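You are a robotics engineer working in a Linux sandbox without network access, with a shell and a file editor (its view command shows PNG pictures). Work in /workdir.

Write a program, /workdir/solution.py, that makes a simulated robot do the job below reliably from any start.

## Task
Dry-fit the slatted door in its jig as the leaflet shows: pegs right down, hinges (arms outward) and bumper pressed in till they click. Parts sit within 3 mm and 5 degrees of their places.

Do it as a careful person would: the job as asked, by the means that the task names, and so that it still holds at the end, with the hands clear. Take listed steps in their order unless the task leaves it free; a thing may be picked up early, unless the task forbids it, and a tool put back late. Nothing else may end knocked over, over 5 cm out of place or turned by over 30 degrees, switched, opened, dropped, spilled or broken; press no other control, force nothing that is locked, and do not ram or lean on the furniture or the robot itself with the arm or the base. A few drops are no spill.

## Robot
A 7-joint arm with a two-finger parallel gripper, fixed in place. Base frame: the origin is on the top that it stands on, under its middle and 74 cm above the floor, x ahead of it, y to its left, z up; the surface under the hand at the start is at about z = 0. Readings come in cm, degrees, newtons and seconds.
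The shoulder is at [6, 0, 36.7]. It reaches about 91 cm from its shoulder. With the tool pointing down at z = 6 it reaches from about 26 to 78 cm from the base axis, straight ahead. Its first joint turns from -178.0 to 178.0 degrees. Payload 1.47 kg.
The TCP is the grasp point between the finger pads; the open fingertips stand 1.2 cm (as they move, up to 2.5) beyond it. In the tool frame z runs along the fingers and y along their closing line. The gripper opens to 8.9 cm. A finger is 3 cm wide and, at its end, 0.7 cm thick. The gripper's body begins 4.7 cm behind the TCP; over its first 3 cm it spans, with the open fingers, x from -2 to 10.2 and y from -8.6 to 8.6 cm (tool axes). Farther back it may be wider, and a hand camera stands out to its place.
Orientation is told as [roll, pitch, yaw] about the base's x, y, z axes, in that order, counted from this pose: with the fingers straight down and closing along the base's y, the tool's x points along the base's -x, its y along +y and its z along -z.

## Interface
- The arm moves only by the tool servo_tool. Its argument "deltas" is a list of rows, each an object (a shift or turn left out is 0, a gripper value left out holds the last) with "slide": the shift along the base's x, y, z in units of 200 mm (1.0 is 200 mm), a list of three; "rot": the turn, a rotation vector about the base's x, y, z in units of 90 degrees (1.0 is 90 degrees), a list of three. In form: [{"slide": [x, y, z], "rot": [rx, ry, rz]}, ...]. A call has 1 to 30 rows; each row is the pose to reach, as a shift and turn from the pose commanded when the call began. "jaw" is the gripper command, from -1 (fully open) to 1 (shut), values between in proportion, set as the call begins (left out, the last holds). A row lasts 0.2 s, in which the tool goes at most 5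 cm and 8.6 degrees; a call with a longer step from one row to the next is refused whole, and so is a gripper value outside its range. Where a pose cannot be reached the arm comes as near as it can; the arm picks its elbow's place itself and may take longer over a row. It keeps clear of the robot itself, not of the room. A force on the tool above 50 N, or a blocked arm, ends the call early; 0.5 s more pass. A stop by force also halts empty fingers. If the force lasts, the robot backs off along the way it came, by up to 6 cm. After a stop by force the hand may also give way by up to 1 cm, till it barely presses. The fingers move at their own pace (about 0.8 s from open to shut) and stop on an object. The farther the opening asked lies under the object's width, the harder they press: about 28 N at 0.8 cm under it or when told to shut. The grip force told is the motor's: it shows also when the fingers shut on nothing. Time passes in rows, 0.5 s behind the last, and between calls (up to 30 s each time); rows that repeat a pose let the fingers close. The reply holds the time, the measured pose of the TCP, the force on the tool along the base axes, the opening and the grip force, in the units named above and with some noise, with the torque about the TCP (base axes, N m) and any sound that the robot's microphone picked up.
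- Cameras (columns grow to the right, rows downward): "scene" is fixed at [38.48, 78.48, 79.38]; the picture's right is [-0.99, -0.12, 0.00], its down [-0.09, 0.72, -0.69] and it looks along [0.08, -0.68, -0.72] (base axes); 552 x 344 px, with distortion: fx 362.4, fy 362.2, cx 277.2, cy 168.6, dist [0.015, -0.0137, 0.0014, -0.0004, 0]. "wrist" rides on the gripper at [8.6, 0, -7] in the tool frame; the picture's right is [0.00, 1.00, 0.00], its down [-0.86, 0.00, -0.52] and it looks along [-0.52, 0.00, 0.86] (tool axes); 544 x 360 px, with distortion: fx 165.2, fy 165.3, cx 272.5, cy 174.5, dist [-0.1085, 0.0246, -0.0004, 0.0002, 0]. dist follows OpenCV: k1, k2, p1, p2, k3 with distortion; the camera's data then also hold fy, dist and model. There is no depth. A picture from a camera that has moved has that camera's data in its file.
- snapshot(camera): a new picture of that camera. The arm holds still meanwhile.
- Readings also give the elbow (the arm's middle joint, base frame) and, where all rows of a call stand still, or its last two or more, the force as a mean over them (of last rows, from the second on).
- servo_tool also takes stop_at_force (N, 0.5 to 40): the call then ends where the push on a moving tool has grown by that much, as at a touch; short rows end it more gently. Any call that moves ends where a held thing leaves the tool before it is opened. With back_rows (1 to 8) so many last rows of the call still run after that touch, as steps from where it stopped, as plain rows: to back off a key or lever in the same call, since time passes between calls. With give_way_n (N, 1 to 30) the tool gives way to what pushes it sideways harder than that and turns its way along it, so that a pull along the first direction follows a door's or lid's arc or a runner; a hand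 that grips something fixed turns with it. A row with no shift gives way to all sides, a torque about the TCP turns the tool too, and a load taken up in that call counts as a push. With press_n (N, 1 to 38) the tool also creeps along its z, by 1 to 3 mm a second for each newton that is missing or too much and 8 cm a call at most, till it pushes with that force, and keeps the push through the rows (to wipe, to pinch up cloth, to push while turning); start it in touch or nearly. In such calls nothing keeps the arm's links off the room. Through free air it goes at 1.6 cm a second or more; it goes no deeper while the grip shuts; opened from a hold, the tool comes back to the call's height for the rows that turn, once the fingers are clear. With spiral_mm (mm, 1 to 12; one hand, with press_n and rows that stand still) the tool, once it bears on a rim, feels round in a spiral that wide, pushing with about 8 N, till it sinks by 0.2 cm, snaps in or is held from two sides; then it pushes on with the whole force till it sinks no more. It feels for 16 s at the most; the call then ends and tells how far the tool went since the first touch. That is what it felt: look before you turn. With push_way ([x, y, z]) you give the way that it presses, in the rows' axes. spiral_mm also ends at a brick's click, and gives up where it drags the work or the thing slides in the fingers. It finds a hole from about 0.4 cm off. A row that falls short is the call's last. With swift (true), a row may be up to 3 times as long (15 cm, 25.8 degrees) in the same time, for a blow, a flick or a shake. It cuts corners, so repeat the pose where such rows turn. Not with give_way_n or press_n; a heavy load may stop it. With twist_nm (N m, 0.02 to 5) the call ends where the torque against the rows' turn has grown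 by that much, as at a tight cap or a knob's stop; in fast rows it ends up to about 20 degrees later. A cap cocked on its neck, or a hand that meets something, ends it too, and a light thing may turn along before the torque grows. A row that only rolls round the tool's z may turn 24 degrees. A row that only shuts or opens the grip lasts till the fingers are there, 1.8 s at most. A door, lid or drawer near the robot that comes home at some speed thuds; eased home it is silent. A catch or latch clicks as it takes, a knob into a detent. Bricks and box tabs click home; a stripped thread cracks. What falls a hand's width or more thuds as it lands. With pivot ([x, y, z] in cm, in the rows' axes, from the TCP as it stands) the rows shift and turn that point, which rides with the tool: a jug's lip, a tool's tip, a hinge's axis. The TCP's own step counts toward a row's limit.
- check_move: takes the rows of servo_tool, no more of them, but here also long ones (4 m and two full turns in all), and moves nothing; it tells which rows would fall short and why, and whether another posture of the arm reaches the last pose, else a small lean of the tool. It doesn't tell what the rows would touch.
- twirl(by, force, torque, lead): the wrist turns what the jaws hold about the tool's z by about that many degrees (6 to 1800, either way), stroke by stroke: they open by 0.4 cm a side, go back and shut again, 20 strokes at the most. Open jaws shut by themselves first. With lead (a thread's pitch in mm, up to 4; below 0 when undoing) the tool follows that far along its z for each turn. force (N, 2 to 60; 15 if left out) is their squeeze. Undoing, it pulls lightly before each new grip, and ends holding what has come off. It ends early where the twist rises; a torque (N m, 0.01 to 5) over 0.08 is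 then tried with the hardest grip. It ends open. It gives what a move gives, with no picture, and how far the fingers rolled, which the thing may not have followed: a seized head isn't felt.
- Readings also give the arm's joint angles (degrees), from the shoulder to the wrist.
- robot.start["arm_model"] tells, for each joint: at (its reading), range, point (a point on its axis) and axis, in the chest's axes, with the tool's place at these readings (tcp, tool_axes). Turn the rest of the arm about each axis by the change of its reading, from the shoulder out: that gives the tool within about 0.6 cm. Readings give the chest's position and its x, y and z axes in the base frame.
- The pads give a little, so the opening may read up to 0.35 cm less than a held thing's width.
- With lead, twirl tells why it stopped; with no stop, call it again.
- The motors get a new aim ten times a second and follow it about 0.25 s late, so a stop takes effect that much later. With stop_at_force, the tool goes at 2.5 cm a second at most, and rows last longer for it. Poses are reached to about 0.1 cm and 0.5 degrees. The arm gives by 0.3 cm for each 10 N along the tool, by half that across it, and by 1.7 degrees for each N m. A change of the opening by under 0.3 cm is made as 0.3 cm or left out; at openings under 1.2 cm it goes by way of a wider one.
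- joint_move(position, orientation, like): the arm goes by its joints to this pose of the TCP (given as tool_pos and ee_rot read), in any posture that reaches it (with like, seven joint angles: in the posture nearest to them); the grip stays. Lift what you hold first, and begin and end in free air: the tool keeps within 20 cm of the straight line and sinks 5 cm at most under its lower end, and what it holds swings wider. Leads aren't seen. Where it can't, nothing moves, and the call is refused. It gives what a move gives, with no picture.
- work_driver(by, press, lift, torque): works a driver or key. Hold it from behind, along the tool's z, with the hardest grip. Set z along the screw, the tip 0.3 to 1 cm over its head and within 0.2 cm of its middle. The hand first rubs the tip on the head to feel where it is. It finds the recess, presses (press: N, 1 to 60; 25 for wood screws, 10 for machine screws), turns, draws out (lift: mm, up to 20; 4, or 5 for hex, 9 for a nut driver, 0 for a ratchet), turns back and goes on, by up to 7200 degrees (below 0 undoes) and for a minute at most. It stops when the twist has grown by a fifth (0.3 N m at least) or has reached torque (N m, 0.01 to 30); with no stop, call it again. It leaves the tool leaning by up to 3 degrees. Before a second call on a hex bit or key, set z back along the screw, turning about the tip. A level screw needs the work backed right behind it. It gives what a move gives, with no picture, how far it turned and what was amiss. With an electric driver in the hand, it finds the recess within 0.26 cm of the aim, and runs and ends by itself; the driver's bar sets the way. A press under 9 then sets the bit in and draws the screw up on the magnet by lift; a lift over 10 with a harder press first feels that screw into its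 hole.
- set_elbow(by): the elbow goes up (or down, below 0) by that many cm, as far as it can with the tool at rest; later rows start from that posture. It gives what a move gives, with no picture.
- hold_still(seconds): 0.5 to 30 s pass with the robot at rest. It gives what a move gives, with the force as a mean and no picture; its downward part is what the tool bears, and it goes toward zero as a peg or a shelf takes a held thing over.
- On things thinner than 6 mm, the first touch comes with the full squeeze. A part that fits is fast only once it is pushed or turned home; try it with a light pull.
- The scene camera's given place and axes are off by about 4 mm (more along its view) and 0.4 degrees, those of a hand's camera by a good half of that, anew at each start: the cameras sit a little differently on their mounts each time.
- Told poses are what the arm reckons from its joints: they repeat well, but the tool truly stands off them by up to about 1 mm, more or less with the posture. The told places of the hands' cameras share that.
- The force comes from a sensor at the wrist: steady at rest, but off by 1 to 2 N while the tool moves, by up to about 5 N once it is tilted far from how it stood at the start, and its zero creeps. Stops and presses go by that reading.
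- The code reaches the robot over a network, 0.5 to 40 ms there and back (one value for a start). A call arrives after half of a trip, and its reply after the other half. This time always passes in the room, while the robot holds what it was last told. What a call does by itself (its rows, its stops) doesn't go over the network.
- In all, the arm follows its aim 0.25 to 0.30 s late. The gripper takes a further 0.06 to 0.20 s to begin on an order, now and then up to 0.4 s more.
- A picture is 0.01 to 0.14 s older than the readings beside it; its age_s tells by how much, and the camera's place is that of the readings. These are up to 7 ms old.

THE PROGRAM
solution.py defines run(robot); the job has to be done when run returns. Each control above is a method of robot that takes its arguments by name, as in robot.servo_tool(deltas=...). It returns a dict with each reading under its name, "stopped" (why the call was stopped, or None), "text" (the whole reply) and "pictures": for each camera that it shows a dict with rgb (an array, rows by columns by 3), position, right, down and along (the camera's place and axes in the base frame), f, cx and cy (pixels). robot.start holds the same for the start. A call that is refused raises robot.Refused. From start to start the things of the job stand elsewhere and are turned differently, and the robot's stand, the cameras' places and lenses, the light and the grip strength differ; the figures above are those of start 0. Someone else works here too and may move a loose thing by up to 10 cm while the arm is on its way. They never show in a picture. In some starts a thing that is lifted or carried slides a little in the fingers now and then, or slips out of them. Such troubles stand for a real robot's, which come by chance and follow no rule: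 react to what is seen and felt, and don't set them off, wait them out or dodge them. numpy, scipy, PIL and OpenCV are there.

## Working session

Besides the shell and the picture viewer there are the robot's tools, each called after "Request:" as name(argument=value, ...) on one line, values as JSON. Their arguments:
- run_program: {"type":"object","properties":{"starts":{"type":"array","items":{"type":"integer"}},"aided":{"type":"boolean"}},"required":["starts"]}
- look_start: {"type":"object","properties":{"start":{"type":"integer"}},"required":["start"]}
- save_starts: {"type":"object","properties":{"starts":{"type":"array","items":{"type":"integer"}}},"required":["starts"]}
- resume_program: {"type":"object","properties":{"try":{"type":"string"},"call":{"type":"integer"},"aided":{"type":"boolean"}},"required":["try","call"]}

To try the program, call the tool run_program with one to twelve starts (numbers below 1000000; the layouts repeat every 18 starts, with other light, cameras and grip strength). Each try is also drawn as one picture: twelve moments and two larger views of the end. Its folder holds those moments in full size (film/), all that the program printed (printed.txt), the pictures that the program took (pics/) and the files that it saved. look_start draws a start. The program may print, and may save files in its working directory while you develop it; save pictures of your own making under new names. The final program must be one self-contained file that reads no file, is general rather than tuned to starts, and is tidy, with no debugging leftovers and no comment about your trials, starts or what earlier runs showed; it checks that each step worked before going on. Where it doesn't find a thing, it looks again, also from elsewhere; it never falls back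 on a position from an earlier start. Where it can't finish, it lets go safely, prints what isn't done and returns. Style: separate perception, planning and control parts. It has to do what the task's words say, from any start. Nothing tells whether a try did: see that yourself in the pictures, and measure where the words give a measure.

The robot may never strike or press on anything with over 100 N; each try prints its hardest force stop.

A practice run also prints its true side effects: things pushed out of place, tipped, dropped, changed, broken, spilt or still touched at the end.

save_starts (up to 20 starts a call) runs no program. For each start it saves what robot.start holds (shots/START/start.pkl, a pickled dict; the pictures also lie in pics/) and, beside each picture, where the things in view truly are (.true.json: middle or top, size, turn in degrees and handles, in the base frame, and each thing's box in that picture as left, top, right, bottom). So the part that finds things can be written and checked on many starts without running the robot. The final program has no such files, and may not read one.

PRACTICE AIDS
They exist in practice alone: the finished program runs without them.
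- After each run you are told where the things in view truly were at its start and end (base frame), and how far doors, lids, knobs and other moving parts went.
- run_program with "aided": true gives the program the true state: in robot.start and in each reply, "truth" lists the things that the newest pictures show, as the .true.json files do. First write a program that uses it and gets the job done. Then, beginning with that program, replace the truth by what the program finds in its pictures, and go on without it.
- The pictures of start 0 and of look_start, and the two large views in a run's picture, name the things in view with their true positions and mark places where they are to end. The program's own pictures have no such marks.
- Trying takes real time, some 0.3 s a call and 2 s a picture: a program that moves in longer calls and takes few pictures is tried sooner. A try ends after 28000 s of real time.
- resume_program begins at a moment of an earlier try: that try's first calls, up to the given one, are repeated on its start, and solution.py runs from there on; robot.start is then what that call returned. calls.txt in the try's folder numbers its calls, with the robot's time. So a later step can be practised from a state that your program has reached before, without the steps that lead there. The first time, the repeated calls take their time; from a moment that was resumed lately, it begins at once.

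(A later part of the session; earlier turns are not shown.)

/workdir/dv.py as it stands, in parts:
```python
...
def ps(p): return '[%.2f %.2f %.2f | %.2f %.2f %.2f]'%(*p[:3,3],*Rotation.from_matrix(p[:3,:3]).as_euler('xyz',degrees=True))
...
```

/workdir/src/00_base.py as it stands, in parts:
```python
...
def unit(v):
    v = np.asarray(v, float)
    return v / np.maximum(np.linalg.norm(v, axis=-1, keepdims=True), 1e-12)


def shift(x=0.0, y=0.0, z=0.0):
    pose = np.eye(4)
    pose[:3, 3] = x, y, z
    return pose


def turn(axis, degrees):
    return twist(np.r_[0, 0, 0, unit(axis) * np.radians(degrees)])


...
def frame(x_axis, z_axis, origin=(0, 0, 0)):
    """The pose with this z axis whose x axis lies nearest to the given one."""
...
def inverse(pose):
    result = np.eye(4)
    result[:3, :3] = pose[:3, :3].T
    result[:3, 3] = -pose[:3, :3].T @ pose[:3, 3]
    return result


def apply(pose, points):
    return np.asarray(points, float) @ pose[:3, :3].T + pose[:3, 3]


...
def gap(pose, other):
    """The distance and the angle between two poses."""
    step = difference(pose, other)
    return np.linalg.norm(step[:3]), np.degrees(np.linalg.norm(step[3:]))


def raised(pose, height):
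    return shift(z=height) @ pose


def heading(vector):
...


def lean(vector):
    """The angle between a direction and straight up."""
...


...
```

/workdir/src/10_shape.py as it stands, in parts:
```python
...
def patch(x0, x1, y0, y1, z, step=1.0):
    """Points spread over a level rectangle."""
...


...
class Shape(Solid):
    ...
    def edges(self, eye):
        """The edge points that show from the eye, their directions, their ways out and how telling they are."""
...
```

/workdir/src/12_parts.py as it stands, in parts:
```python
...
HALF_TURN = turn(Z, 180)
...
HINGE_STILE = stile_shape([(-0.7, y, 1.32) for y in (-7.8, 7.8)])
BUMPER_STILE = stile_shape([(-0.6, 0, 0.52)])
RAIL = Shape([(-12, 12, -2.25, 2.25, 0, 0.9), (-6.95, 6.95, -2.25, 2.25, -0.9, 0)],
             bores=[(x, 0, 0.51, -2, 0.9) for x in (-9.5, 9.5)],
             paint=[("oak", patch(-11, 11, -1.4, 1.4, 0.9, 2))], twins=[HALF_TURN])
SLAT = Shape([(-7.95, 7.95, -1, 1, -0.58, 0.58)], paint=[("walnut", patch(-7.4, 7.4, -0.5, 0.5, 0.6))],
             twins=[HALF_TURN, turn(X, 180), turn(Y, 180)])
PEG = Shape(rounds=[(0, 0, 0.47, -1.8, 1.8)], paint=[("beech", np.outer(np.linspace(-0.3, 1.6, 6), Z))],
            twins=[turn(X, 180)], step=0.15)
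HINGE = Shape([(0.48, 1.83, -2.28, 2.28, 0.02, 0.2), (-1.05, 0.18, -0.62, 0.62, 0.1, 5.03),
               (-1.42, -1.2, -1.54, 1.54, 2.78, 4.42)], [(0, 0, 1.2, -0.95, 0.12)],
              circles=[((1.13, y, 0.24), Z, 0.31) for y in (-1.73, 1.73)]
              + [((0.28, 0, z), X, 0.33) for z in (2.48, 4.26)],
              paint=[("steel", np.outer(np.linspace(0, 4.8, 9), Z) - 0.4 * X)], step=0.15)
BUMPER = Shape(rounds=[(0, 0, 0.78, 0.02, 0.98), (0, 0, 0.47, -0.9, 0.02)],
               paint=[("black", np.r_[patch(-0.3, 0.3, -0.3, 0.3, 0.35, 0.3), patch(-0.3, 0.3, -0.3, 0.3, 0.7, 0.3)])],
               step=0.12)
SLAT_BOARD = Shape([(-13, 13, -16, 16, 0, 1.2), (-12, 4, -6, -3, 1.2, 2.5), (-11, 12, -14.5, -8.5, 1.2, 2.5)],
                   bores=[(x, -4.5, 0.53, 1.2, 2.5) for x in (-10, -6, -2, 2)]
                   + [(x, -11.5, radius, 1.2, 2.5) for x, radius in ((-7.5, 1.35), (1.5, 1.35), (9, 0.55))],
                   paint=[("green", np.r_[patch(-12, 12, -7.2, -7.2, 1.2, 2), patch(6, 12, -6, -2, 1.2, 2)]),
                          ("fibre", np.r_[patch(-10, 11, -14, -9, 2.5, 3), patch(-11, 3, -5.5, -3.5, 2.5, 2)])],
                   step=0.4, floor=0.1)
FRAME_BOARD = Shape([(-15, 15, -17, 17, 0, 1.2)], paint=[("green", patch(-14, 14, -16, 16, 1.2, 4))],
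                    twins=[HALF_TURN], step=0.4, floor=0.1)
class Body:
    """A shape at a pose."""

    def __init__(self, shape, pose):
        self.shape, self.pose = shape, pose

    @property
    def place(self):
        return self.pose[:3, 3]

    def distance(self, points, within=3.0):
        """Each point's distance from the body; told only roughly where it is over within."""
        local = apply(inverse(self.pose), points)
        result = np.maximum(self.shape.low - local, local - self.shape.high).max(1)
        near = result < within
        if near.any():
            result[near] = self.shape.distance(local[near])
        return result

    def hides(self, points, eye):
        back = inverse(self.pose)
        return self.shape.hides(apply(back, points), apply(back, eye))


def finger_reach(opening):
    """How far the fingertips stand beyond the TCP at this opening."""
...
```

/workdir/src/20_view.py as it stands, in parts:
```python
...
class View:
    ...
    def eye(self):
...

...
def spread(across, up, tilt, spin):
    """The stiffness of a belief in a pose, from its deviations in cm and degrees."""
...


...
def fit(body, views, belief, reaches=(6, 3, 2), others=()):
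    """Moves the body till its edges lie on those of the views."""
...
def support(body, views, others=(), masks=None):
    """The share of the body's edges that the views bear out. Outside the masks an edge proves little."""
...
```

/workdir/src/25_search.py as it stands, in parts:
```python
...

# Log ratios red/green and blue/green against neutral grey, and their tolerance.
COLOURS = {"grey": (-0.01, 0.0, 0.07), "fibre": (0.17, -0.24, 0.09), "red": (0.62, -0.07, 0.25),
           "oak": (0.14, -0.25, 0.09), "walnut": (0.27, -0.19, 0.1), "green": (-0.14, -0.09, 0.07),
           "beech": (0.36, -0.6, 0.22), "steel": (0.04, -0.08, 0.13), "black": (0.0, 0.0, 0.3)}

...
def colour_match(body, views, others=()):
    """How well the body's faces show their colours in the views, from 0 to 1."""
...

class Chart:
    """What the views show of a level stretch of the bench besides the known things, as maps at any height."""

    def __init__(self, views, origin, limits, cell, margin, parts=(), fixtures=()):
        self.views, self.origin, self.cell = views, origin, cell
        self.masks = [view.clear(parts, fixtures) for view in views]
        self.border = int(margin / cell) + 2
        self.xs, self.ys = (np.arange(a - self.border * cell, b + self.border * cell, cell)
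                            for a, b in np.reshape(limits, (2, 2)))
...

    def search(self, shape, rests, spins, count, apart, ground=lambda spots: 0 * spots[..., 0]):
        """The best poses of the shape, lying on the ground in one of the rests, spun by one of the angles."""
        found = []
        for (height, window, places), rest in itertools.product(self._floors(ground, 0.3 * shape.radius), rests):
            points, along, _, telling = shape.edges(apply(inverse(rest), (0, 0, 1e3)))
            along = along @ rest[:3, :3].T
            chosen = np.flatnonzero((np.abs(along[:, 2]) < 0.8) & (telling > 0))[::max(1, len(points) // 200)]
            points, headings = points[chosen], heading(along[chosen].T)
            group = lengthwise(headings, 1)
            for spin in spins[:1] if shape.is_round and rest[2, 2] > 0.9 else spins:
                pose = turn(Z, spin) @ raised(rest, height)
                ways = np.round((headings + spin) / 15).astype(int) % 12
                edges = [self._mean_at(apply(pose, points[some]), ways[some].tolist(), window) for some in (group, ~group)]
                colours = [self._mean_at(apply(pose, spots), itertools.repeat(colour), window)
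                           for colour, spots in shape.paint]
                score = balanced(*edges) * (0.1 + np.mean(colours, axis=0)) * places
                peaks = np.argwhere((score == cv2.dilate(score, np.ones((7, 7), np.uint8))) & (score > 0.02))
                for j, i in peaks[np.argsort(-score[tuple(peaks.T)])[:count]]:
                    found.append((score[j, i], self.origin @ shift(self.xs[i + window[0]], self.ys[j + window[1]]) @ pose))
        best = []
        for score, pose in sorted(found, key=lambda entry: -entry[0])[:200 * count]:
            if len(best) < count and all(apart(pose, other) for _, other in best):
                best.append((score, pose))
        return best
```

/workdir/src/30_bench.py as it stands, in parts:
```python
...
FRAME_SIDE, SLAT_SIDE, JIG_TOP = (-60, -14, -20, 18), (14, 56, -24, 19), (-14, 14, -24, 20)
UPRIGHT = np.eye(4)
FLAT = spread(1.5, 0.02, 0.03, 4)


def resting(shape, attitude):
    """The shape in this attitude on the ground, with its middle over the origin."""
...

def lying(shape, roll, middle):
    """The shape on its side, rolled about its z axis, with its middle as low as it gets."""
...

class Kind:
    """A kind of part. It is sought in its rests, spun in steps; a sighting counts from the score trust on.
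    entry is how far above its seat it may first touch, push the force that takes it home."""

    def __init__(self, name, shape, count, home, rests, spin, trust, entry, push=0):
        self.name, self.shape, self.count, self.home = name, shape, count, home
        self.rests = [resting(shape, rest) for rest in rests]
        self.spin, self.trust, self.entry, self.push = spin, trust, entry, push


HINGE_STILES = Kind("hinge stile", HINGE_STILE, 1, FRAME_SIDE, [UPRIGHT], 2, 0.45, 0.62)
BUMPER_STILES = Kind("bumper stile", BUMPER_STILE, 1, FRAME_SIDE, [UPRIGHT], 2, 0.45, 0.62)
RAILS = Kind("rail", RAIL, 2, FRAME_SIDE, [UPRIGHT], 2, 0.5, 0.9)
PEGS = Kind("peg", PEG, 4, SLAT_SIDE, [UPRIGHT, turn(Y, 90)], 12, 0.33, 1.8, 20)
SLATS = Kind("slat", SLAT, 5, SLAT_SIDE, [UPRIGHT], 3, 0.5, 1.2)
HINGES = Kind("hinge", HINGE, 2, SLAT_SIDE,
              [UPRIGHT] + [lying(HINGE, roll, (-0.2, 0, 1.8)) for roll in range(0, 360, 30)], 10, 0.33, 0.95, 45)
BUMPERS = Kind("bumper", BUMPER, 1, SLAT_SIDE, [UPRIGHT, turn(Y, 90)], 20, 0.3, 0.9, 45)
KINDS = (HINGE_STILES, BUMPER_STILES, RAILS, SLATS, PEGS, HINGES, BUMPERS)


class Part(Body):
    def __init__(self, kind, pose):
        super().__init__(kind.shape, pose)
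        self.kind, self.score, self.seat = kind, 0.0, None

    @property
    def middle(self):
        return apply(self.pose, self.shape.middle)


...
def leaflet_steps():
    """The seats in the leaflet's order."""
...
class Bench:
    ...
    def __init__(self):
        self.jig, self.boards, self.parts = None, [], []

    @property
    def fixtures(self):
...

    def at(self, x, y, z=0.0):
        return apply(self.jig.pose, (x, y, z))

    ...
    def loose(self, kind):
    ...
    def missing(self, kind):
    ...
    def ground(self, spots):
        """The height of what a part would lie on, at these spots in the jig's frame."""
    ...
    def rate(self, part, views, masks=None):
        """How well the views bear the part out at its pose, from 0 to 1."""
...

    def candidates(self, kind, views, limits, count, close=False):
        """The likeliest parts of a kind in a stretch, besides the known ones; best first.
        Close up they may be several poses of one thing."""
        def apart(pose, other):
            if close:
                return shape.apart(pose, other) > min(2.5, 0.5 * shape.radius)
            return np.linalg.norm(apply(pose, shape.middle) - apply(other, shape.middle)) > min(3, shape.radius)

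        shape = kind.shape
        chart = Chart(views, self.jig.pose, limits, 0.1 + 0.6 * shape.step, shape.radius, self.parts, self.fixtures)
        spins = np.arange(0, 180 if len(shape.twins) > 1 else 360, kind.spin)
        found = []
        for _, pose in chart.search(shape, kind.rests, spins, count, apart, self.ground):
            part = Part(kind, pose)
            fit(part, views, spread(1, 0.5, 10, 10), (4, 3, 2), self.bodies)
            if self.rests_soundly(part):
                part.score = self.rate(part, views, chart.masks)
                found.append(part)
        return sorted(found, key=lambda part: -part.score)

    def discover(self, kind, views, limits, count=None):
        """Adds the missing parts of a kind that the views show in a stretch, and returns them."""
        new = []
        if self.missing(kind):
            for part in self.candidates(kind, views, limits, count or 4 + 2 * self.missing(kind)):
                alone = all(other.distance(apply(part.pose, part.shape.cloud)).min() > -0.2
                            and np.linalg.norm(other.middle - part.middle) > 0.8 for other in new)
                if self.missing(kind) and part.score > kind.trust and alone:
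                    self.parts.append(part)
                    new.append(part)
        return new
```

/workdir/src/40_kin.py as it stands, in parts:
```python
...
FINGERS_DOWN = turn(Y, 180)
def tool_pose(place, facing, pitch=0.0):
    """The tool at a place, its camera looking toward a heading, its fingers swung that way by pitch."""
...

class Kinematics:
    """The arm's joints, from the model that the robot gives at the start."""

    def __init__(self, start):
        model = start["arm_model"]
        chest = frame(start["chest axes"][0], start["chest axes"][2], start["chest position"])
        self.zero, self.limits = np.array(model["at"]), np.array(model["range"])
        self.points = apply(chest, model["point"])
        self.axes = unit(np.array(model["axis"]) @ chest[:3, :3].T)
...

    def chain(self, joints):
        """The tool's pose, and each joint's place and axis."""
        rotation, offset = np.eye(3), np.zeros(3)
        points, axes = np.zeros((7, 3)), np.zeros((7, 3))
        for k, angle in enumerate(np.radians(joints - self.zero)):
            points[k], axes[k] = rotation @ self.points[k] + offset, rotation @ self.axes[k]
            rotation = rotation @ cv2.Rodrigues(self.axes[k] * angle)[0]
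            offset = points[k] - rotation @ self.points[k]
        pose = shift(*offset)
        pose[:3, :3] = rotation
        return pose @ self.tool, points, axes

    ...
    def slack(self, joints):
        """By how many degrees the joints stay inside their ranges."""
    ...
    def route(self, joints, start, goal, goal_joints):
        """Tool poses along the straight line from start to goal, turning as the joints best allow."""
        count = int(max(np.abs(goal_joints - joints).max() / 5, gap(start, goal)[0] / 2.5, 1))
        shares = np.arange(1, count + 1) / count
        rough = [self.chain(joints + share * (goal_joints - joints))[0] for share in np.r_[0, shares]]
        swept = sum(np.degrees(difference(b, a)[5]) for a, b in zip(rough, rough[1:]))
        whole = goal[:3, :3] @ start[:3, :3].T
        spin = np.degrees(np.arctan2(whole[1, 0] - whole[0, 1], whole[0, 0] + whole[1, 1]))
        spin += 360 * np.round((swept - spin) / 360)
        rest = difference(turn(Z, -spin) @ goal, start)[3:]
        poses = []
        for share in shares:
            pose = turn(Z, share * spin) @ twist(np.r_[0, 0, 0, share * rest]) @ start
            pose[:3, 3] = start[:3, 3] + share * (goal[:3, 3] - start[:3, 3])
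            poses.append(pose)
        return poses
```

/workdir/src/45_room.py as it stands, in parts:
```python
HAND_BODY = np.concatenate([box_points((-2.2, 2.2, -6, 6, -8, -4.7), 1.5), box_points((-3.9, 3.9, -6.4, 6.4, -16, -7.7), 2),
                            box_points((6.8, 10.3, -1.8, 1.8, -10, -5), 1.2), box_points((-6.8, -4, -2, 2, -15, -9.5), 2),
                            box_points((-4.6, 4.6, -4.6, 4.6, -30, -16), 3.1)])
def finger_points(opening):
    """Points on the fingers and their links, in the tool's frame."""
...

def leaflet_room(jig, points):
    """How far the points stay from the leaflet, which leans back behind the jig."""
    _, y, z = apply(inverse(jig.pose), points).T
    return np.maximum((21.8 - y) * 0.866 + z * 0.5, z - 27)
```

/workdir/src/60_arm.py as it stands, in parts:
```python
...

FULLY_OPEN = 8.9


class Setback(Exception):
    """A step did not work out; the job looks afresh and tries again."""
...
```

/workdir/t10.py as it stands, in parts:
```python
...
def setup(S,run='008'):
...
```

View /workdir/v/a.png

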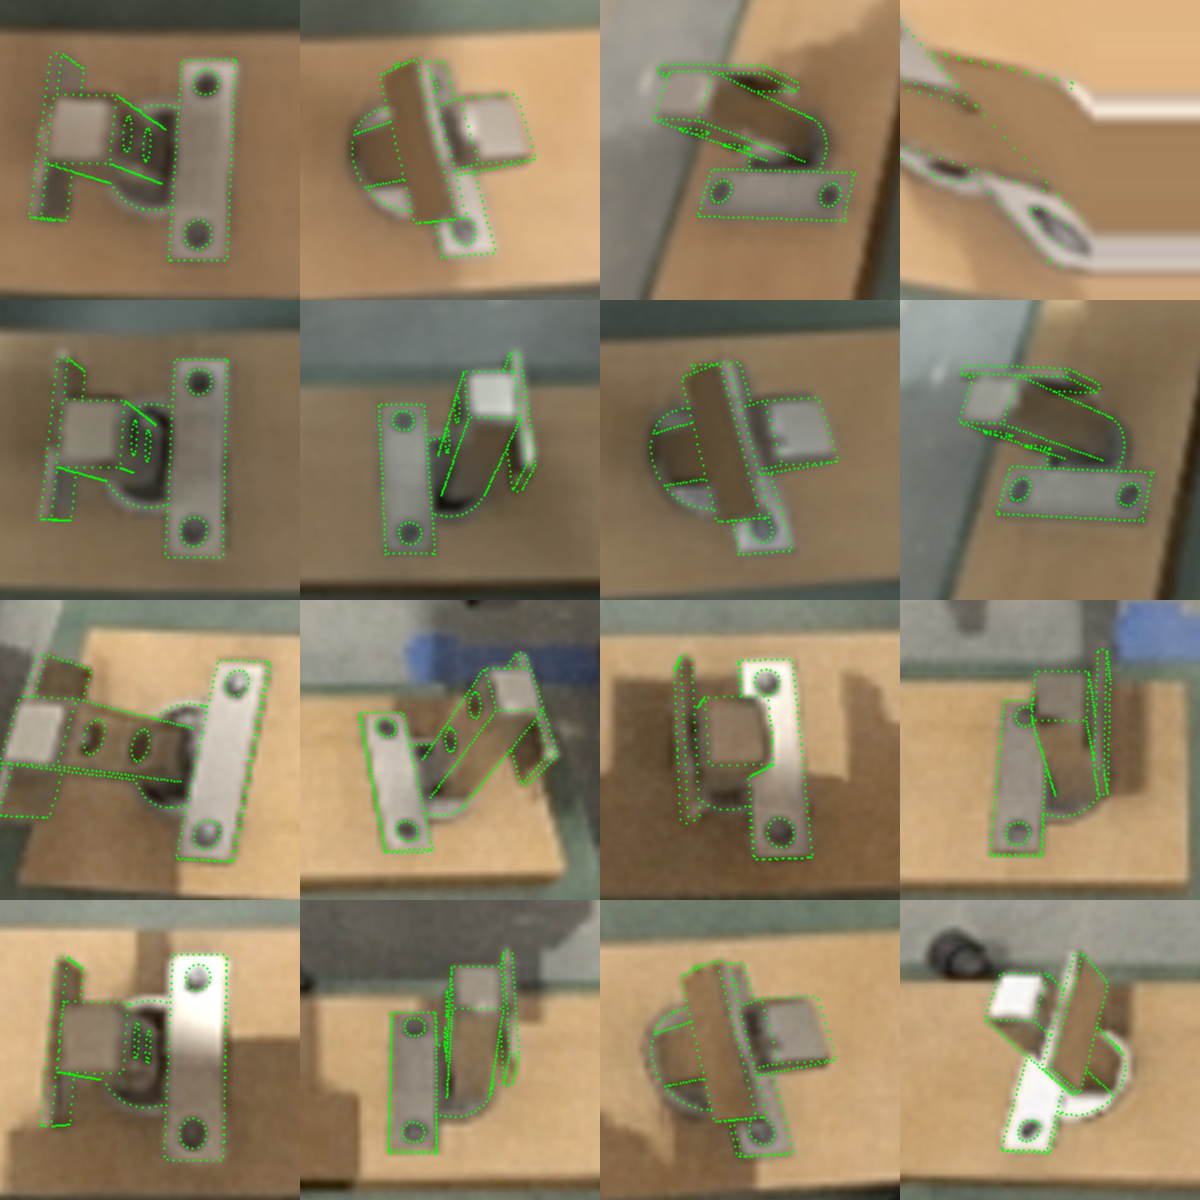

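```bash
cd /workdir && python - <<'E'
p='src/12_parts.py'; s=open(p).read()
s=s.replace('''paint=[("steel", np.outer(np.linspace(0, 4.8, 9), Z) - 0.4 * X)], step=0.15)''','''paint=[("steel", np.r_[patch(1.2, 1.2, -1.2, 1.2, 0.2, 0.6), [(-0.4, 0, z) for z in (1.5, 3, 4.5, 5)]])],
              step=0.15)''')
open(p,'w').write(s)
p='src/25_search.py'; s=open(p).read()
s=s.replace('"beech": (0.36, -0.6, 0.22), "steel": (0.04, -0.08, 0.13), "black": (0.0, 0.0, 0.3)','"beech": (0.37, -0.52, 0.15), "steel": (0.04, -0.06, 0.11), "black": (0.01, -0.02, 0.15)')
s=s.replace('''    def search(self, shape, rests, spins, count, apart, ground=lambda spots: 0 * spots[..., 0]):''','''    def search(self, shape, rests, spins, count, apart, ground=bare_table):''')
s=s.replace('class Chart:','''def bare_table(spots):
    return np.zeros(spots.shape[:-1])


class Chart:''')
s+='''def find_fixture(shape, views, origin, limits, spins, cell=0.25):
    """The likeliest pose of a flat shape that stands on the table, as a body; None if there is no sign of it."""
    chart = Chart(views, origin, limits, cell, shape.radius)
    found = chart.search(shape, [UPRIGHT], spins, 4, lambda pose, other: shape.apart(pose, other) > 3 * cell)
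    bodies = [Body(shape, pose) for _, pose in found]
    for body in bodies:
        fit(body, views, FLAT, (5, 3, 2))
    return max(bodies, key=lambda body: support(body, views) * colour_match(body, views), default=None)


'''
s=s.replace('''# Log ratios red/green''','''UPRIGHT = np.eye(4)
FLAT = spread(1.5, 0.02, 0.03, 4)

# Log ratios red/green''')
open(p,'w').write(s)

p='src/30_bench.py'; s=open(p).read()
s=s.replace('''UPRIGHT = np.eye(4)
FLAT = spread(1.5, 0.02, 0.03, 4)
''','')
old=s[s.index('class Kind:'):s.index('class Part(Body):')]
s=s.replace(old,'''class Kind:
    """A kind of part. It is sought in its sockets on the slat board, then in its rests, spun in steps;
    a sighting counts from the score trust on. entry is how far above its seat it may first touch."""

    def __init__(self, name, shape, count, home, rests, spin, trust, entry, sockets=()):
        self.name, self.shape, self.count, self.home = name, shape, count, home
        self.rests = [resting(shape, rest) for rest in rests]
        self.spin, self.trust, self.entry, self.sockets = spin, trust, entry, sockets
        self.is_small = bool(sockets)


HINGE_STILES = Kind("hinge stile", HINGE_STILE, 1, FRAME_SIDE, [UPRIGHT], 2, 0.58, 0.62)
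BUMPER_STILES = Kind("bumper stile", BUMPER_STILE, 1, FRAME_SIDE, [UPRIGHT], 2, 0.52, 0.62)
RAILS = Kind("rail", RAIL, 2, FRAME_SIDE, [UPRIGHT], 2, 0.48, 0.9)
SLATS = Kind("slat", SLAT, 5, SLAT_SIDE, [UPRIGHT], 3, 0.46, 1.2)
PEGS = Kind("peg", PEG, 4, SLAT_SIDE, [UPRIGHT, turn(Y, 90)], 12, 0.28, 1.8,
            [shift(x, -4.5, 3.0) for x in (-10, -6, -2, 2)])
HINGES = Kind("hinge", HINGE, 2, SLAT_SIDE,
              [UPRIGHT] + [lying(HINGE, roll, (-0.2, 0, 1.8)) for roll in range(0, 360, 30)], 10, 0.36, 0.95,
              [shift(x, -11.5, 2.5) for x in (-7.5, 1.5)])
BUMPERS = Kind("bumper", BUMPER, 1, SLAT_SIDE, [UPRIGHT, turn(Y, 90)], 20, 0.33, 0.9, [shift(9, -11.5, 2.5)])
KINDS = (HINGE_STILES, BUMPER_STILES, RAILS, SLATS, PEGS, HINGES, BUMPERS)


''')
s=s.replace('''        self.kind, self.score, self.seat = kind, 0.0, None
''','''        self.kind, self.score, self.seat, self.is_level = kind, 0.0, None, False
''')
s=s.replace('''        self.jig, self.boards, self.parts = None, [], []
''','''        self.jig, self.boards, self.parts = None, [], []
        self.seats = leaflet_steps()
''')
s=s.replace('''    def at(self, x, y''','''    @property
    def landmarks(self):
        """What stands still and shows sharp edges."""
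        return ([body for body in self.fixtures if body.shape is not FRAME_BOARD]
                + [part for part in self.parts if part.seat and not part.kind.is_small])

    def sockets(self, kind):
        return [board.pose @ socket for board in self.boards if board.shape is SLAT_BOARD for socket in kind.sockets]

    def at(self, x, y''')
s=s.replace('''    def candidates(self''','''    def level(self, part, views):
        """Sets the part upright on what is under it, if the views fit that as well."""
        local = inverse(self.jig.pose) @ part.pose
        part.is_level = False
        if lean(local[:3, 2]) < 15:
            holes = [inverse(self.jig.pose) @ pose for pose in self.sockets(part.kind)]
            holes += [seat.drawn for seat in self.seats if seat.kind is part.kind]
            heights = [hole[2, 3] for hole in holes if np.linalg.norm(hole[:3, 3] - local[:3, 3]) < 0.7]
            heights.append(self.ground(apply(local, part.shape.cloud)[:, :2]).max() + part.kind.rests[0][2, 3])
            trial = Part(part.kind, self.jig.pose @ frame(local[:3, 0], Z, (*local[:2, 3], heights[0])))
            others = [body for body in self.bodies if body is not part]
            fit(trial, views, FLAT, (3, 2), others)
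            if abs(heights[0] - local[2, 3]) < 0.6 and support(trial, views, others) > 0.92 * support(part, views, others):
                part.pose, part.is_level = trial.pose, True

    def refit(self, part, views):
        """Follows a known part into new views. Returns whether they show it."""
        before = part.pose
        fit(part, views, FLAT if part.is_level else spread(0.3, 0.3, 5, 5), (4, 3, 2), self.bodies)
        part.score = self.rate(part, views)
        if part.score < part.kind.trust:
            part.pose = before
        return part.score >= part.kind.trust

    def candidates(self''')
old=s[s.index('    def discover(self'):]
s=s.replace(old,'''    def in_sockets(self, kind, views):
        """The parts of a kind that the views show standing in their sockets."""
        found = []
        for socket in self.sockets(kind):
            part = Part(kind, socket)
            if all(np.linalg.norm(other.middle - part.middle) > 1 for other in self.parts):
                fit(part, views, spread(0.08, 0.02, 0.03, 5), (3, 2), self.bodies)
                part.score = self.rate(part, views)
                found.append(part)
        return found

    def adopt(self, found, views, share=1.0):
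        """Takes in, while any are missing, the found parts that score this share of their trust."""
        new = []
        for part in found:
            alone = all(other.distance(apply(part.pose, part.shape.cloud)).min() > -0.25
                        and np.linalg.norm(other.middle - part.middle) > 0.8 for other in self.parts if not other.seat)
            if self.missing(part.kind) and part.score > share * part.kind.trust and alone:
                self.level(part, views)
                self.parts.append(part)
                new.append(part)
        return new


''')
open(p,'w').write(s)

p='src/45_room.py'; s=open(p).read()
s=s[:s.index('def leaflet_room')]
s+='''def hand_points(opening):
    return np.r_[HAND_BODY, finger_points(opening)]


'''
open(p,'w').write(s)
p='src/40_kin.py'; s=open(p).read()
s=s.replace('''            pose[:3, 3] = start[:3, 3] + share * (goal[:3, 3] - start[:3, 3])
''','''            pose[:3, 3] = start[:3, 3] + share * (goal[:3, 3] - start[:3, 3])
            out = self.outward(pose[:3, 3])
            pose[:3, 3] += unit(out) * max(0, nearest - np.linalg.norm(out))
''')
s=s.replace('''        poses = []
        for share in shares:''','''        nearest = min(26, *(np.linalg.norm(self.outward(end[:3, 3])) for end in (start, goal)))
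        poses = []
        for share in shares:''')
s=s.replace('''    def chain(self, joints):''','''    def outward(self, point):
        """The level way from the shoulder to a point."""
        return (point - self.shoulder) * (1, 1, 0)

    def chain(self, joints):''')
s=s.replace('class Kinematics:','''def backed(tool, distance):
    return tool @ shift(z=-distance)


class Kinematics:''')
open(p,'w').write(s)
E
cat > src/48_grasps.py <<'E'
class Grasp:
    """A way to take a part: the tool comes to entry (in the part's frame) with that opening,
    and once it has shut to width the part stands at held (in the tool's frame)."""

    def __init__(self, entry, opening, held, width, cost):
        self.entry, self.opening, self.held, self.width, self.cost = entry, opening, held, width, cost


def grasps_of(shape, closings, spots, pitches, depths, rolls=(0,), spare=0.65):
    """Grasps whose fingertips go a depth past a spot, pitched about the closing line from the part's top.
    With a roll the fingers come askew about the part's z axis and turn the part as they shut."""
    skin, grasps = shape.skin(0.7 * shape.step), []

    def between(tips, margin):
        local = apply(inverse(tips), skin)
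        return local[(np.abs(local[:, 0]) < 1.5 + margin) & (local[:, 2] < margin)]

    def tool_at(tips, points, width):
        return tips @ shift(0, (points[:, 1].min() + points[:, 1].max()) / 2, -finger_reach(width))

    for closing, spot, pitch, depth in itertools.product(closings, np.array(spots, float), pitches, depths):
        way = apply(turn(closing, pitch), -Z)
        tips = frame(np.cross(closing, way), way, spot + depth * way)
        sure, maybe = between(tips, -0.1), between(tips, 0.15)
        if len(sure) < 4 or np.ptp(maybe[:, 1]) - np.ptp(sure[:, 1]) > 0.1 or sure[:, 2].min() < -5:
            continue
        width = np.ptp(sure[:, 1])
        faces = [sure[np.abs(sure[:, 1] - side) < 0.05] for side in (sure[:, 1].min(), sure[:, 1].max())]
        bearing = min(np.ptp(face[:, ::2], axis=0).sum() for face in faces)
        cost = 2 / (0.2 + bearing) + 0.1 * np.linalg.norm((spot - shape.middle)[:2]) + 0.005 * abs(pitch)
        for roll, flip in itertools.product(rolls, (np.eye(4), HALF_TURN)):
            askew = shift(*spot) @ turn(Z, roll) @ shift(*-spot) @ tips
            swept = between(askew, 0.15)
            grasps.append(Grasp(tool_at(askew, swept, width) @ flip, np.ptp(swept[:, 1]) + 2 * spare,
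                                inverse(tool_at(tips, sure, width) @ flip), width, cost + 0.025 * abs(roll)))
    return sorted(grasps, key=lambda grasp: grasp.cost)


def either_way(*values):
    return sorted({sign * value for value in values for sign in (1, -1)})


def stile_grasps(shape):
    return grasps_of(shape, [X], [(0, y, 0.9) for y in either_way(0, 2.09, 4.18, 6.26)], either_way(0, 15), (0.95, 0.6))


FROM_ABOVE = {
    HINGE_STILES: stile_grasps(HINGE_STILE),
    BUMPER_STILES: stile_grasps(BUMPER_STILE),
    RAILS: grasps_of(RAIL, [Y], [(x, 0, 0.9) for x in either_way(0, 2, 4)], either_way(0, 15), (0.95, 0.6)),
    SLATS: grasps_of(SLAT, [Y], [(x, 0, 0.58) for x in either_way(0, 2.5, 4.8)], either_way(0, 15), (0.85, 0.5), spare=0.55),
    PEGS: grasps_of(PEG, [Y], [(0, 0, 1.8)], [0], (1.4,)),
    HINGES: grasps_of(HINGE, [X, Y], [(-0.5, 0, 5.03)], [0], (2.1,)),
    BUMPERS: grasps_of(BUMPER, [Y], [(0, 0, 0.98)], [0], (0.72,)),
}
FROM_THE_SIDE = {
    PEGS: grasps_of(PEG, [Y], [(0, 0, z) for z in (0, 0.8, 1.5)], either_way(30, 45, 60, 90), (-0.9, -0.6, -0.3, 0, 0.25)),
    HINGES: grasps_of(HINGE, [X, Y], [(-0.45, 0, 3.6)], either_way(35, 45, 55, 65, 75, 90), (-0.3, 0.1, 0.5, 0.9),
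                      either_way(0, 12, 24), spare=0.5),
    BUMPERS: grasps_of(BUMPER, [Y], [(x, 0, 0.5) for x in either_way(0, 0.4, 0.8, 1.2)], either_way(30, 37, 45, 90),
                       (-0.45, -0.3, -0.15, 0, 0.15, 0.3, 0.55)),
}


E
cat > src/50_plan.py <<'E'
class Move:
    """A planned pick and place: the part taken as standing at stance, and set down at target."""

    def __init__(self, part, grasp, stance, target, cost):
        self.part, self.grasp, self.stance, self.target, self.cost = part, grasp, stance, target, cost


class Planner:
    """Chooses where to look from, how to take a part, and which way to go."""

    def __init__(self, kinematics, bench):
        self.kinematics, self.bench = kinematics, bench

    def posture(self, tool):
        """The joints for a pose of the tool, if it is within reach and the arm keeps off everything."""
        joints = self.kinematics.posture(tool)
        if joints is None or self.bench.jig is None:
            return joints
        places = self.kinematics.chain(joints)[1][2:6]
        links = np.concatenate([np.linspace(a, b, 6) for a, b in zip(places, places[1:])])
        return joints if self.bench.room(links, self.bench.bodies).min() > 7 else None

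    def lookout(self, point, height, now, earlier=()):
        """A pose of the tool that shows the point from about that high, unlike the earlier views."""
        options = []
        for facing, ahead, aside in itertools.product(range(0, 360, 30), (-0.1, 0.15, 0.45), either_way(0, 0.45, 0.9)):
            spun = turn(Z, heading(self.bench.jig.pose[:3, 0]) + facing)
            ray = apply(spun, (ahead, aside, -1))
            cost = 3 * (ahead - 0.15) ** 2 + aside ** 2 + 0.25 * (1 + spun[:3, 0] @ now[:3, 0])
            for view in earlier:
                cost += 1.2 * np.exp(-(np.linalg.norm(unit(ray) - unit(point - view.eye)) / 0.4) ** 2)
                cost += 0.4 * max(0, -spun[:3, 0] @ view.tool[:3, 0]) ** 2
            for more in (0, 3, 7):
                tool = shift(*(point - (height + more) * ray)) @ spun @ FINGERS_DOWN @ shift(*-WRIST_CAMERA)
                options.append((cost + 0.15 * more, tool))
        hand = hand_points(FULLY_OPEN)
        for _, tool in sorted(options, key=lambda option: option[0]):
            if self.bench.room(apply(tool, hand)).min() > 1.5 and self.posture(tool) is not None:
                return tool
        return None

    def path(self, joints, start, goal, goal_joints, opening, part=None):
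        """Poses from start to goal: up, across as low as is safe, and down. part is in the hand."""
        points = hand_points(opening)
        if part:
            points = np.r_[points, apply(inverse(start) @ part.pose, part.shape.cloud)]
        lowest = min(start[2, 3], goal[2, 3])
        margin, floor = (1.0, 4.5) if part else (1.5, 9.5)
        for height in lowest + np.array([0, 1, 2, 3, 4.5, 6, 8, 11, 15, 20]):
            up, over = (raised(end, max(0, height - end[2, 3])) for end in (start, goal))
            route = [up, *self.kinematics.route(joints, up, over, goal_joints)]
            swept = np.concatenate([apply(pose, points) for pose in route])
            if swept[:, 2].min() > floor and self.bench.room(swept, [part]).min() > margin:
                break
        return route + [goal]

    def _tightness(self, tool, grasp, part, at, least=0.08):
        """What it costs to come in or go out with the open hand around the part; None where there is no room."""
        fingers = finger_points(grasp.opening)
        near = np.r_[finger_points(grasp.width), fingers, fingers - 1.5 * Z, fingers - 3.5 * Z]
        room = self.bench.room(apply(tool, near), [part]).min()
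        if room < least:
            return None
        body = np.r_[HAND_BODY, fingers[fingers[:, 2] < -1.5]]
        far = min(self.bench.room(apply(tool, body), [part]).min(), Body(part.shape, at).distance(apply(tool, body)).min())
        if far < 0.5:
            return None
        joints = self.posture(tool)
        if joints is None or self.posture(backed(tool, 5)) is None:
            return None
        return 2 * max(0, 0.3 - room) + 0.5 * max(0, 1.2 - far) + 0.03 * max(0, 15 - self.kinematics.slack(joints))

    def stances(self, part):
        """The poses that the part may be taken to stand at."""
        if not part.shape.is_round:
            return [part.pose]
        axis = part.pose[:3, 2]
        if lean(axis) < 25 or lean(axis) > 155:
            axis = axis * np.sign(axis[2]) if len(part.shape.twins) > 1 else axis
            return [frame(self.bench.jig.pose[:3, 0], axis, part.place) @ turn(Z, spin) for spin in (0, 90, 45, 135)]
        return [frame(-Z, axis, part.place) @ twin for twin in part.shape.twins]

    def move(self, part, grasps, targets, most_tilt=80):
        """The cheapest way to bring the part to one of the targets (pose, cost), or None."""
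        best, tried = None, 0
        for grasp, stance in itertools.product(grasps, self.stances(part)):
            if tried > 24 or best and (grasp.cost > best.cost or tried > 8):
                break
            tool = stance @ grasp.entry
            ends = [(cost + self._strain(target @ inverse(grasp.held), tool), target) for target, cost in targets
                    if lean(-(target @ inverse(grasp.held))[:3, 2]) < most_tilt]
            taking = self._tightness(tool, grasp, part, stance) if ends and lean(-tool[:3, 2]) < 70 else None
            if taking is None:
                continue
            for cost, target in sorted(ends, key=lambda end: end[0])[:8]:
                leaving = self._tightness(target @ inverse(grasp.held), grasp, part, target)
                if leaving is not None:
                    tried += 1
                    cost += grasp.cost + taking + leaving
                    if not best or cost < best.cost:
                        best = Move(part, grasp, stance, target, cost)
                    break
        return best

    def _strain(self, tool, before):
        """What a pose of the tool costs: fingers that point back at the robot, and turning on the way."""
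        out = unit(self.kinematics.outward(tool[:3, 3]))
        return 0.5 * (np.linalg.norm(tool[:2, 2]) - tool[:3, 2] @ out) + gap(tool, before)[1] / 600

    def into_seat(self, part, seat):
        pose = seat.pose(self.bench.jig)
        if part.shape.is_round:
            targets = [(pose @ turn(Z, spin), 0.2 * (spin % 90 > 0)) for spin in range(0, 360, 45)]
        else:
            targets = [(pose @ twin, 0) for twin in part.shape.twins if twin[2, 2] > 0]
        return self.move(part, FROM_ABOVE[part.kind], targets)

    def free_spots(self, part):
        """Open places on the boards, handy for the arm; best first."""
        spots = []
        disc = patch(-1, 1, -1, 1, 0, 0.25) * (part.shape.radius + 2.5)
        for board in self.bench.boards:
            for spot in apply(board.pose, patch(-7, 7, -9, 9, 1.2, 3.5)):
                if self.bench.room(spot + disc + Z, [part]).min() > 0.9:
                    handy = abs(np.linalg.norm(self.kinematics.outward(spot)) - 48)
                    spots.append((handy + 0.2 * np.linalg.norm(spot - part.place), spot))
        return [spot for _, spot in sorted(spots, key=lambda entry: entry[0])]

    def stand_up(self, part):
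        """A move that stands a lying part on its foot in an open place."""
        targets = [(shift(*spot) @ turn(Z, spin) @ part.kind.rests[0], 0.1 * rank)
                   for rank, spot in enumerate(self.free_spots(part)[:2]) for spin in range(0, 360, 30)]
        return self.move(part, FROM_THE_SIDE[part.kind], targets, 76)

    def lay_out(self, part):
        """A move that lays a part in an open place, with its top toward the robot."""
        targets = []
        for spot in self.free_spots(part)[:2]:
            inward = heading(-self.kinematics.outward(spot))
            for rest, off in itertools.product(part.kind.rests[1:], (0, 30, -30)):
                rolls = np.arange(0, 360, 180) if part.shape.is_round else [0]
                targets += [(shift(*spot) @ turn(Z, inward + off) @ rest @ turn(Z, roll), abs(off) / 100) for roll in rolls]
        return self.move(part, FROM_THE_SIDE[part.kind], targets, 40)

    def drag(self, part):
        """The tool's pose for pressing the shut fingertips on a far part, and the way to draw it nearer."""
        top = part.shape.high[2] * Z
        long = np.eye(3)[np.argmax(part.shape.high)]
        for pitch, along in itertools.product((0, 15, 25, 32, 40, 48), (0, 2.5, -2.5, 5, -5)):
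            spot = apply(part.pose, top + along * long)
            out = self.kinematics.outward(spot)
            tool = tool_pose(spot, heading(-out), -pitch) @ shift(1.5 * (pitch > 0), 0, -finger_reach(0))
            way = -unit(out) * np.clip(np.linalg.norm(out) - 66, 5, 16)
            if self.posture(tool) is not None and self.posture(backed(tool, 3)) is not None:
                cloud = apply(part.pose, part.shape.cloud)
                others = [other for other in self.bench.parts if other is not part] + [self.bench.jig]
                for share in (1, 0.75, 0.5, 0.3):
                    swept = np.concatenate([cloud + step * way for step in np.linspace(0.2, share, 5)])
                    if all(other.distance(swept).min() > 0.7 for other in others):
                        return tool, share * way
        return None


E
python - <<'E'
p='/workdir/src/45_room.py'; s=open(p).read()
open(p,'w').write('FULLY_OPEN = 8.9\nWRIST_CAMERA = np.array([8.6, 0, -7])\n'+s)
p='/workdir/src/60_arm.py'; s=open(p).read()
open(p,'w').write(s.replace('FULLY_OPEN = 8.9\n\n\n',''))
E
cat > t13.py <<'E'
import time; t=time.time()
from t10 import *
print(time.time()-t,{k.name:len(v) for k,v in FROM_ABOVE.items()},{k.name:len(v) for k,v in FROM_THE_SIDE.items()})
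for S in (2,5,16):
    B,V,sc,near=setup(S); P=Planner(Kinematics(pickle.load(open(f'shots/{S}/start.pkl','rb'))),B)
    for k in KINDS:
        W=near(-34,0,5) if k.home is FRAME_SIDE else near(30,-10,4)
        B.adopt(B.in_sockets(k,W),W)
        if B.missing(k): B.adopt(B.candidates(k,W,(14,45,-24,10) if k.is_small else k.home,4+k.count),W)
    J=inverse(B.jig.pose)
    for seat in B.seats:
        for p in B.loose(seat.kind)[:1]:
            t=time.time(); m=P.into_seat(p,seat); how='seat'
            if not m and p.kind.is_small:
                m=P.stand_up(p); how='stand'
                if not m: m=P.lay_out(p); how='lay'
            if m: print('  ',p.kind.name,p.is_level,how,'%.1fs cost %.2f w %.2f'%(time.time()-t,m.cost,m.grasp.width),ps(J@m.stance@m.grasp.entry),ps(J@m.target@inverse(m.grasp.held))) if p.kind not in (PEGS,SLATS) or S==5 else 0
            else: d=P.drag(p); print('  ',p.kind.name,'none',d and (ps(J@d[0]),d[1].round(1)))
            p.pose=seat.pose(B.jig); p.seat=seat; seat.part=p
E
python t13.py | grep -v drift | cut -c1-170
```

```text
0.9151022434234619 {'hinge stile': 84, 'bumper stile': 84, 'rail': 60, 'slat': 60, 'peg': 2, 'hinge': 4, 'bumper': 2} {'peg': 148, 'hinge': 930, 'bumper': 540}
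2 [52.33 11.33 0.02 | -0.16 0.01 134.92] [-0.01 0.15 0.06 | -0.09 -0.18 0.16] [ 0.07 -0.08] 0.70 [('[29.99 0.02 -0.02 | -0.04 0.06 -0.03]', 0.76), ('[-30.90 -0.57 -0.05 |
   hinge stile True seat 0.1s cost 0.63 w 5.00 [-27.94 -0.56 4.35 | -180.00 -0.01 90.00] [-9.50 0.00 5.15 | 180.00 0.00 90.00]
   bumper stile True seat 0.1s cost 0.63 w 5.00 [-19.93 -0.56 4.35 | -180.00 0.01 -90.03] [9.50 0.00 5.15 | -180.00 0.00 -90.00]
   rail True seat 0.3s cost 0.90 w 4.50 [-35.73 1.87 4.69 | -180.00 -15.00 -90.06] [0.45 13.75 5.49 | 180.00 -15.00 180.00]
   rail none ('[-46.83 -0.33 5.68 | 179.84 -31.91 -150.01]', array([-15.4,   4.2,   0. ]))
   hinge True seat 0.0s cost 0.66 w 1.60 [30.83 -11.47 7.92 | -180.00 0.00 -89.09] [-10.82 7.80 9.23 | 180.00 0.00 -90.00]
   hinge False stand 3.5s cost 2.57 w 1.24 [16.66 -16.27 4.22 | -178.22 -25.35 -53.28] [35.84 6.55 7.33 | 179.79 54.89 134.91]
   bumper False lay 2.2s cost 2.01 w 1.56 [38.90 -20.97 3.00 | -179.84 -2.05 -18.03] [36.85 5.84 4.30 | -179.94 0.15 -70.87]
5 [29.91 -24.07 -0.13 | -0.10 0.17 89.87] [0.12 0.13 -0.28 | -0.21 -0.05 0.25] [-0.04 -0.01] 0.65 [('[30.04 -0.05 -0.00 | 0.18 -0.10 0.03]', 0.74), ('[-30.02 2.29 0.07 | 
   hinge stile True seat 0.1s cost 0.63 w 5.00 [-28.39 1.99 4.28 | 180.00 -0.01 89.15] [-9.50 0.00 5.15 | 180.00 0.00 90.00]
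   bumper stile True seat 0.1s cost 0.67 w 5.00 [-20.38 1.90 4.29 | -180.00 0.01 -90.90] [9.50 0.00 5.15 | -180.00 0.00 -90.00]
   rail True seat 0.3s cost 0.90 w 4.50 [-36.12 4.10 4.35 | -180.00 0.00 -90.88] [-0.00 13.75 5.20 | 180.00 0.00 180.00]
   rail True seat 0.2s cost 0.85 w 4.50 [-43.98 3.13 4.70 | 180.00 0.00 -100.29] [-0.00 -13.75 5.55 | 180.00 0.00 180.00]
   peg True seat 0.1s cost 1.20 w 0.94 [19.96 -4.55 5.85 | -180.00 0.00 -180.00] [-9.50 13.75 6.69 | 180.00 0.00 180.00]
   peg True stand 1.8s cost 1.21 w 0.94 [24.95 -3.71 5.71 | -180.00 30.00 45.00] [-22.48 12.24 5.86 | 179.89 29.83 60.07]
   peg True seat 0.1s cost 1.20 w 0.94 [28.09 -4.58 5.87 | -180.00 0.00 0.00] [-9.50 -13.75 6.69 | 180.00 0.00 0.00]
   peg True seat 0.1s cost 1.19 w 0.94 [32.11 -4.55 5.87 | 180.00 -0.00 -180.00] [9.50 -13.75 6.69 | 180.00 0.00 180.00]
   slat True seat 0.3s cost 1.02 w 2.00 [35.06 6.69 4.30 | 180.00 15.00 -89.62] [0.52 -8.35 5.70 | 180.00 15.00 -0.00]
   slat True seat 0.3s cost 1.12 w 2.00 [20.03 6.59 4.29 | -180.00 15.00 -89.90] [0.52 -4.17 5.70 | 180.00 15.00 -0.00]
   slat True seat 0.5s cost 1.14 w 2.00 [25.01 6.61 4.30 | -180.00 15.00 -89.84] [0.52 0.00 5.70 | 180.00 15.00 -0.00]
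   slat True seat 0.2s cost 0.92 w 2.00 [40.09 6.67 4.30 | 180.00 15.00 -89.87] [0.52 4.17 5.70 | 180.00 15.00 -0.00]
   slat True seat 0.3s cost 1.08 w 2.00 [30.03 6.62 4.30 | -180.00 15.00 -89.94] [0.52 8.35 5.70 | 180.00 15.00 -0.00]
   hinge True seat 0.0s cost 0.65 w 1.60 [30.84 -11.57 7.89 | -180.00 -0.00 -89.45] [-10.82 7.80 9.23 | 180.00 0.00 -90.00]
   hinge False lay 3.4s cost 1.36 w 1.24 [18.86 -17.21 3.96 | 179.60 6.46 -81.55] [-21.67 8.15 5.11 | 179.96 3.19 -160.93]
   bumper none ('[39.78 -15.07 4.38 | -179.81 0.03 -68.00]', array([-4.6, -1.9,  0. ]))
16 [45.02 -19.01 -0.00 | 0.02 -0.01 89.81] [0.19 0.03 0.00 | -0.17 0.18 -0.20] [-0.02 -0.04] 0.72 [('[30.01 0.13 -0.02 | -0.08 0.06 0.12]', 0.8), ('[-31.45 0.96 -0.01 | 0
   hinge stile True seat 0.1s cost 0.63 w 5.00 [-28.43 0.96 4.35 | -180.00 0.01 89.42] [-9.50 -0.00 5.15 | 180.00 0.00 90.00]
   bumper stile True seat 0.1s cost 0.63 w 5.00 [-20.42 0.91 4.35 | -180.00 -0.00 -90.65] [9.50 -0.00 5.15 | -180.00 0.00 -90.00]
   rail True seat 0.2s cost 0.76 w 4.50 [-36.21 3.04 4.40 | -180.00 -0.01 -90.66] [0.00 13.75 5.20 | 180.00 0.00 180.00]
   rail none ('[-45.96 -1.27 6.18 | -179.99 -15.02 -148.10]', array([-5. ,  8.1,  0. ]))
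   hinge False stand 2.0s cost 1.64 w 1.24 [35.64 -17.39 4.30 | -159.65 20.39 20.48] [35.58 6.36 7.32 | 179.96 -55.00 -29.78]
   bumper False lay 2.0s cost 1.84 w 1.56 [36.89 -19.33 3.10 | 179.99 -5.02 -109.74] [33.31 5.96 4.05 | 179.98 -0.01 -66.44]
```

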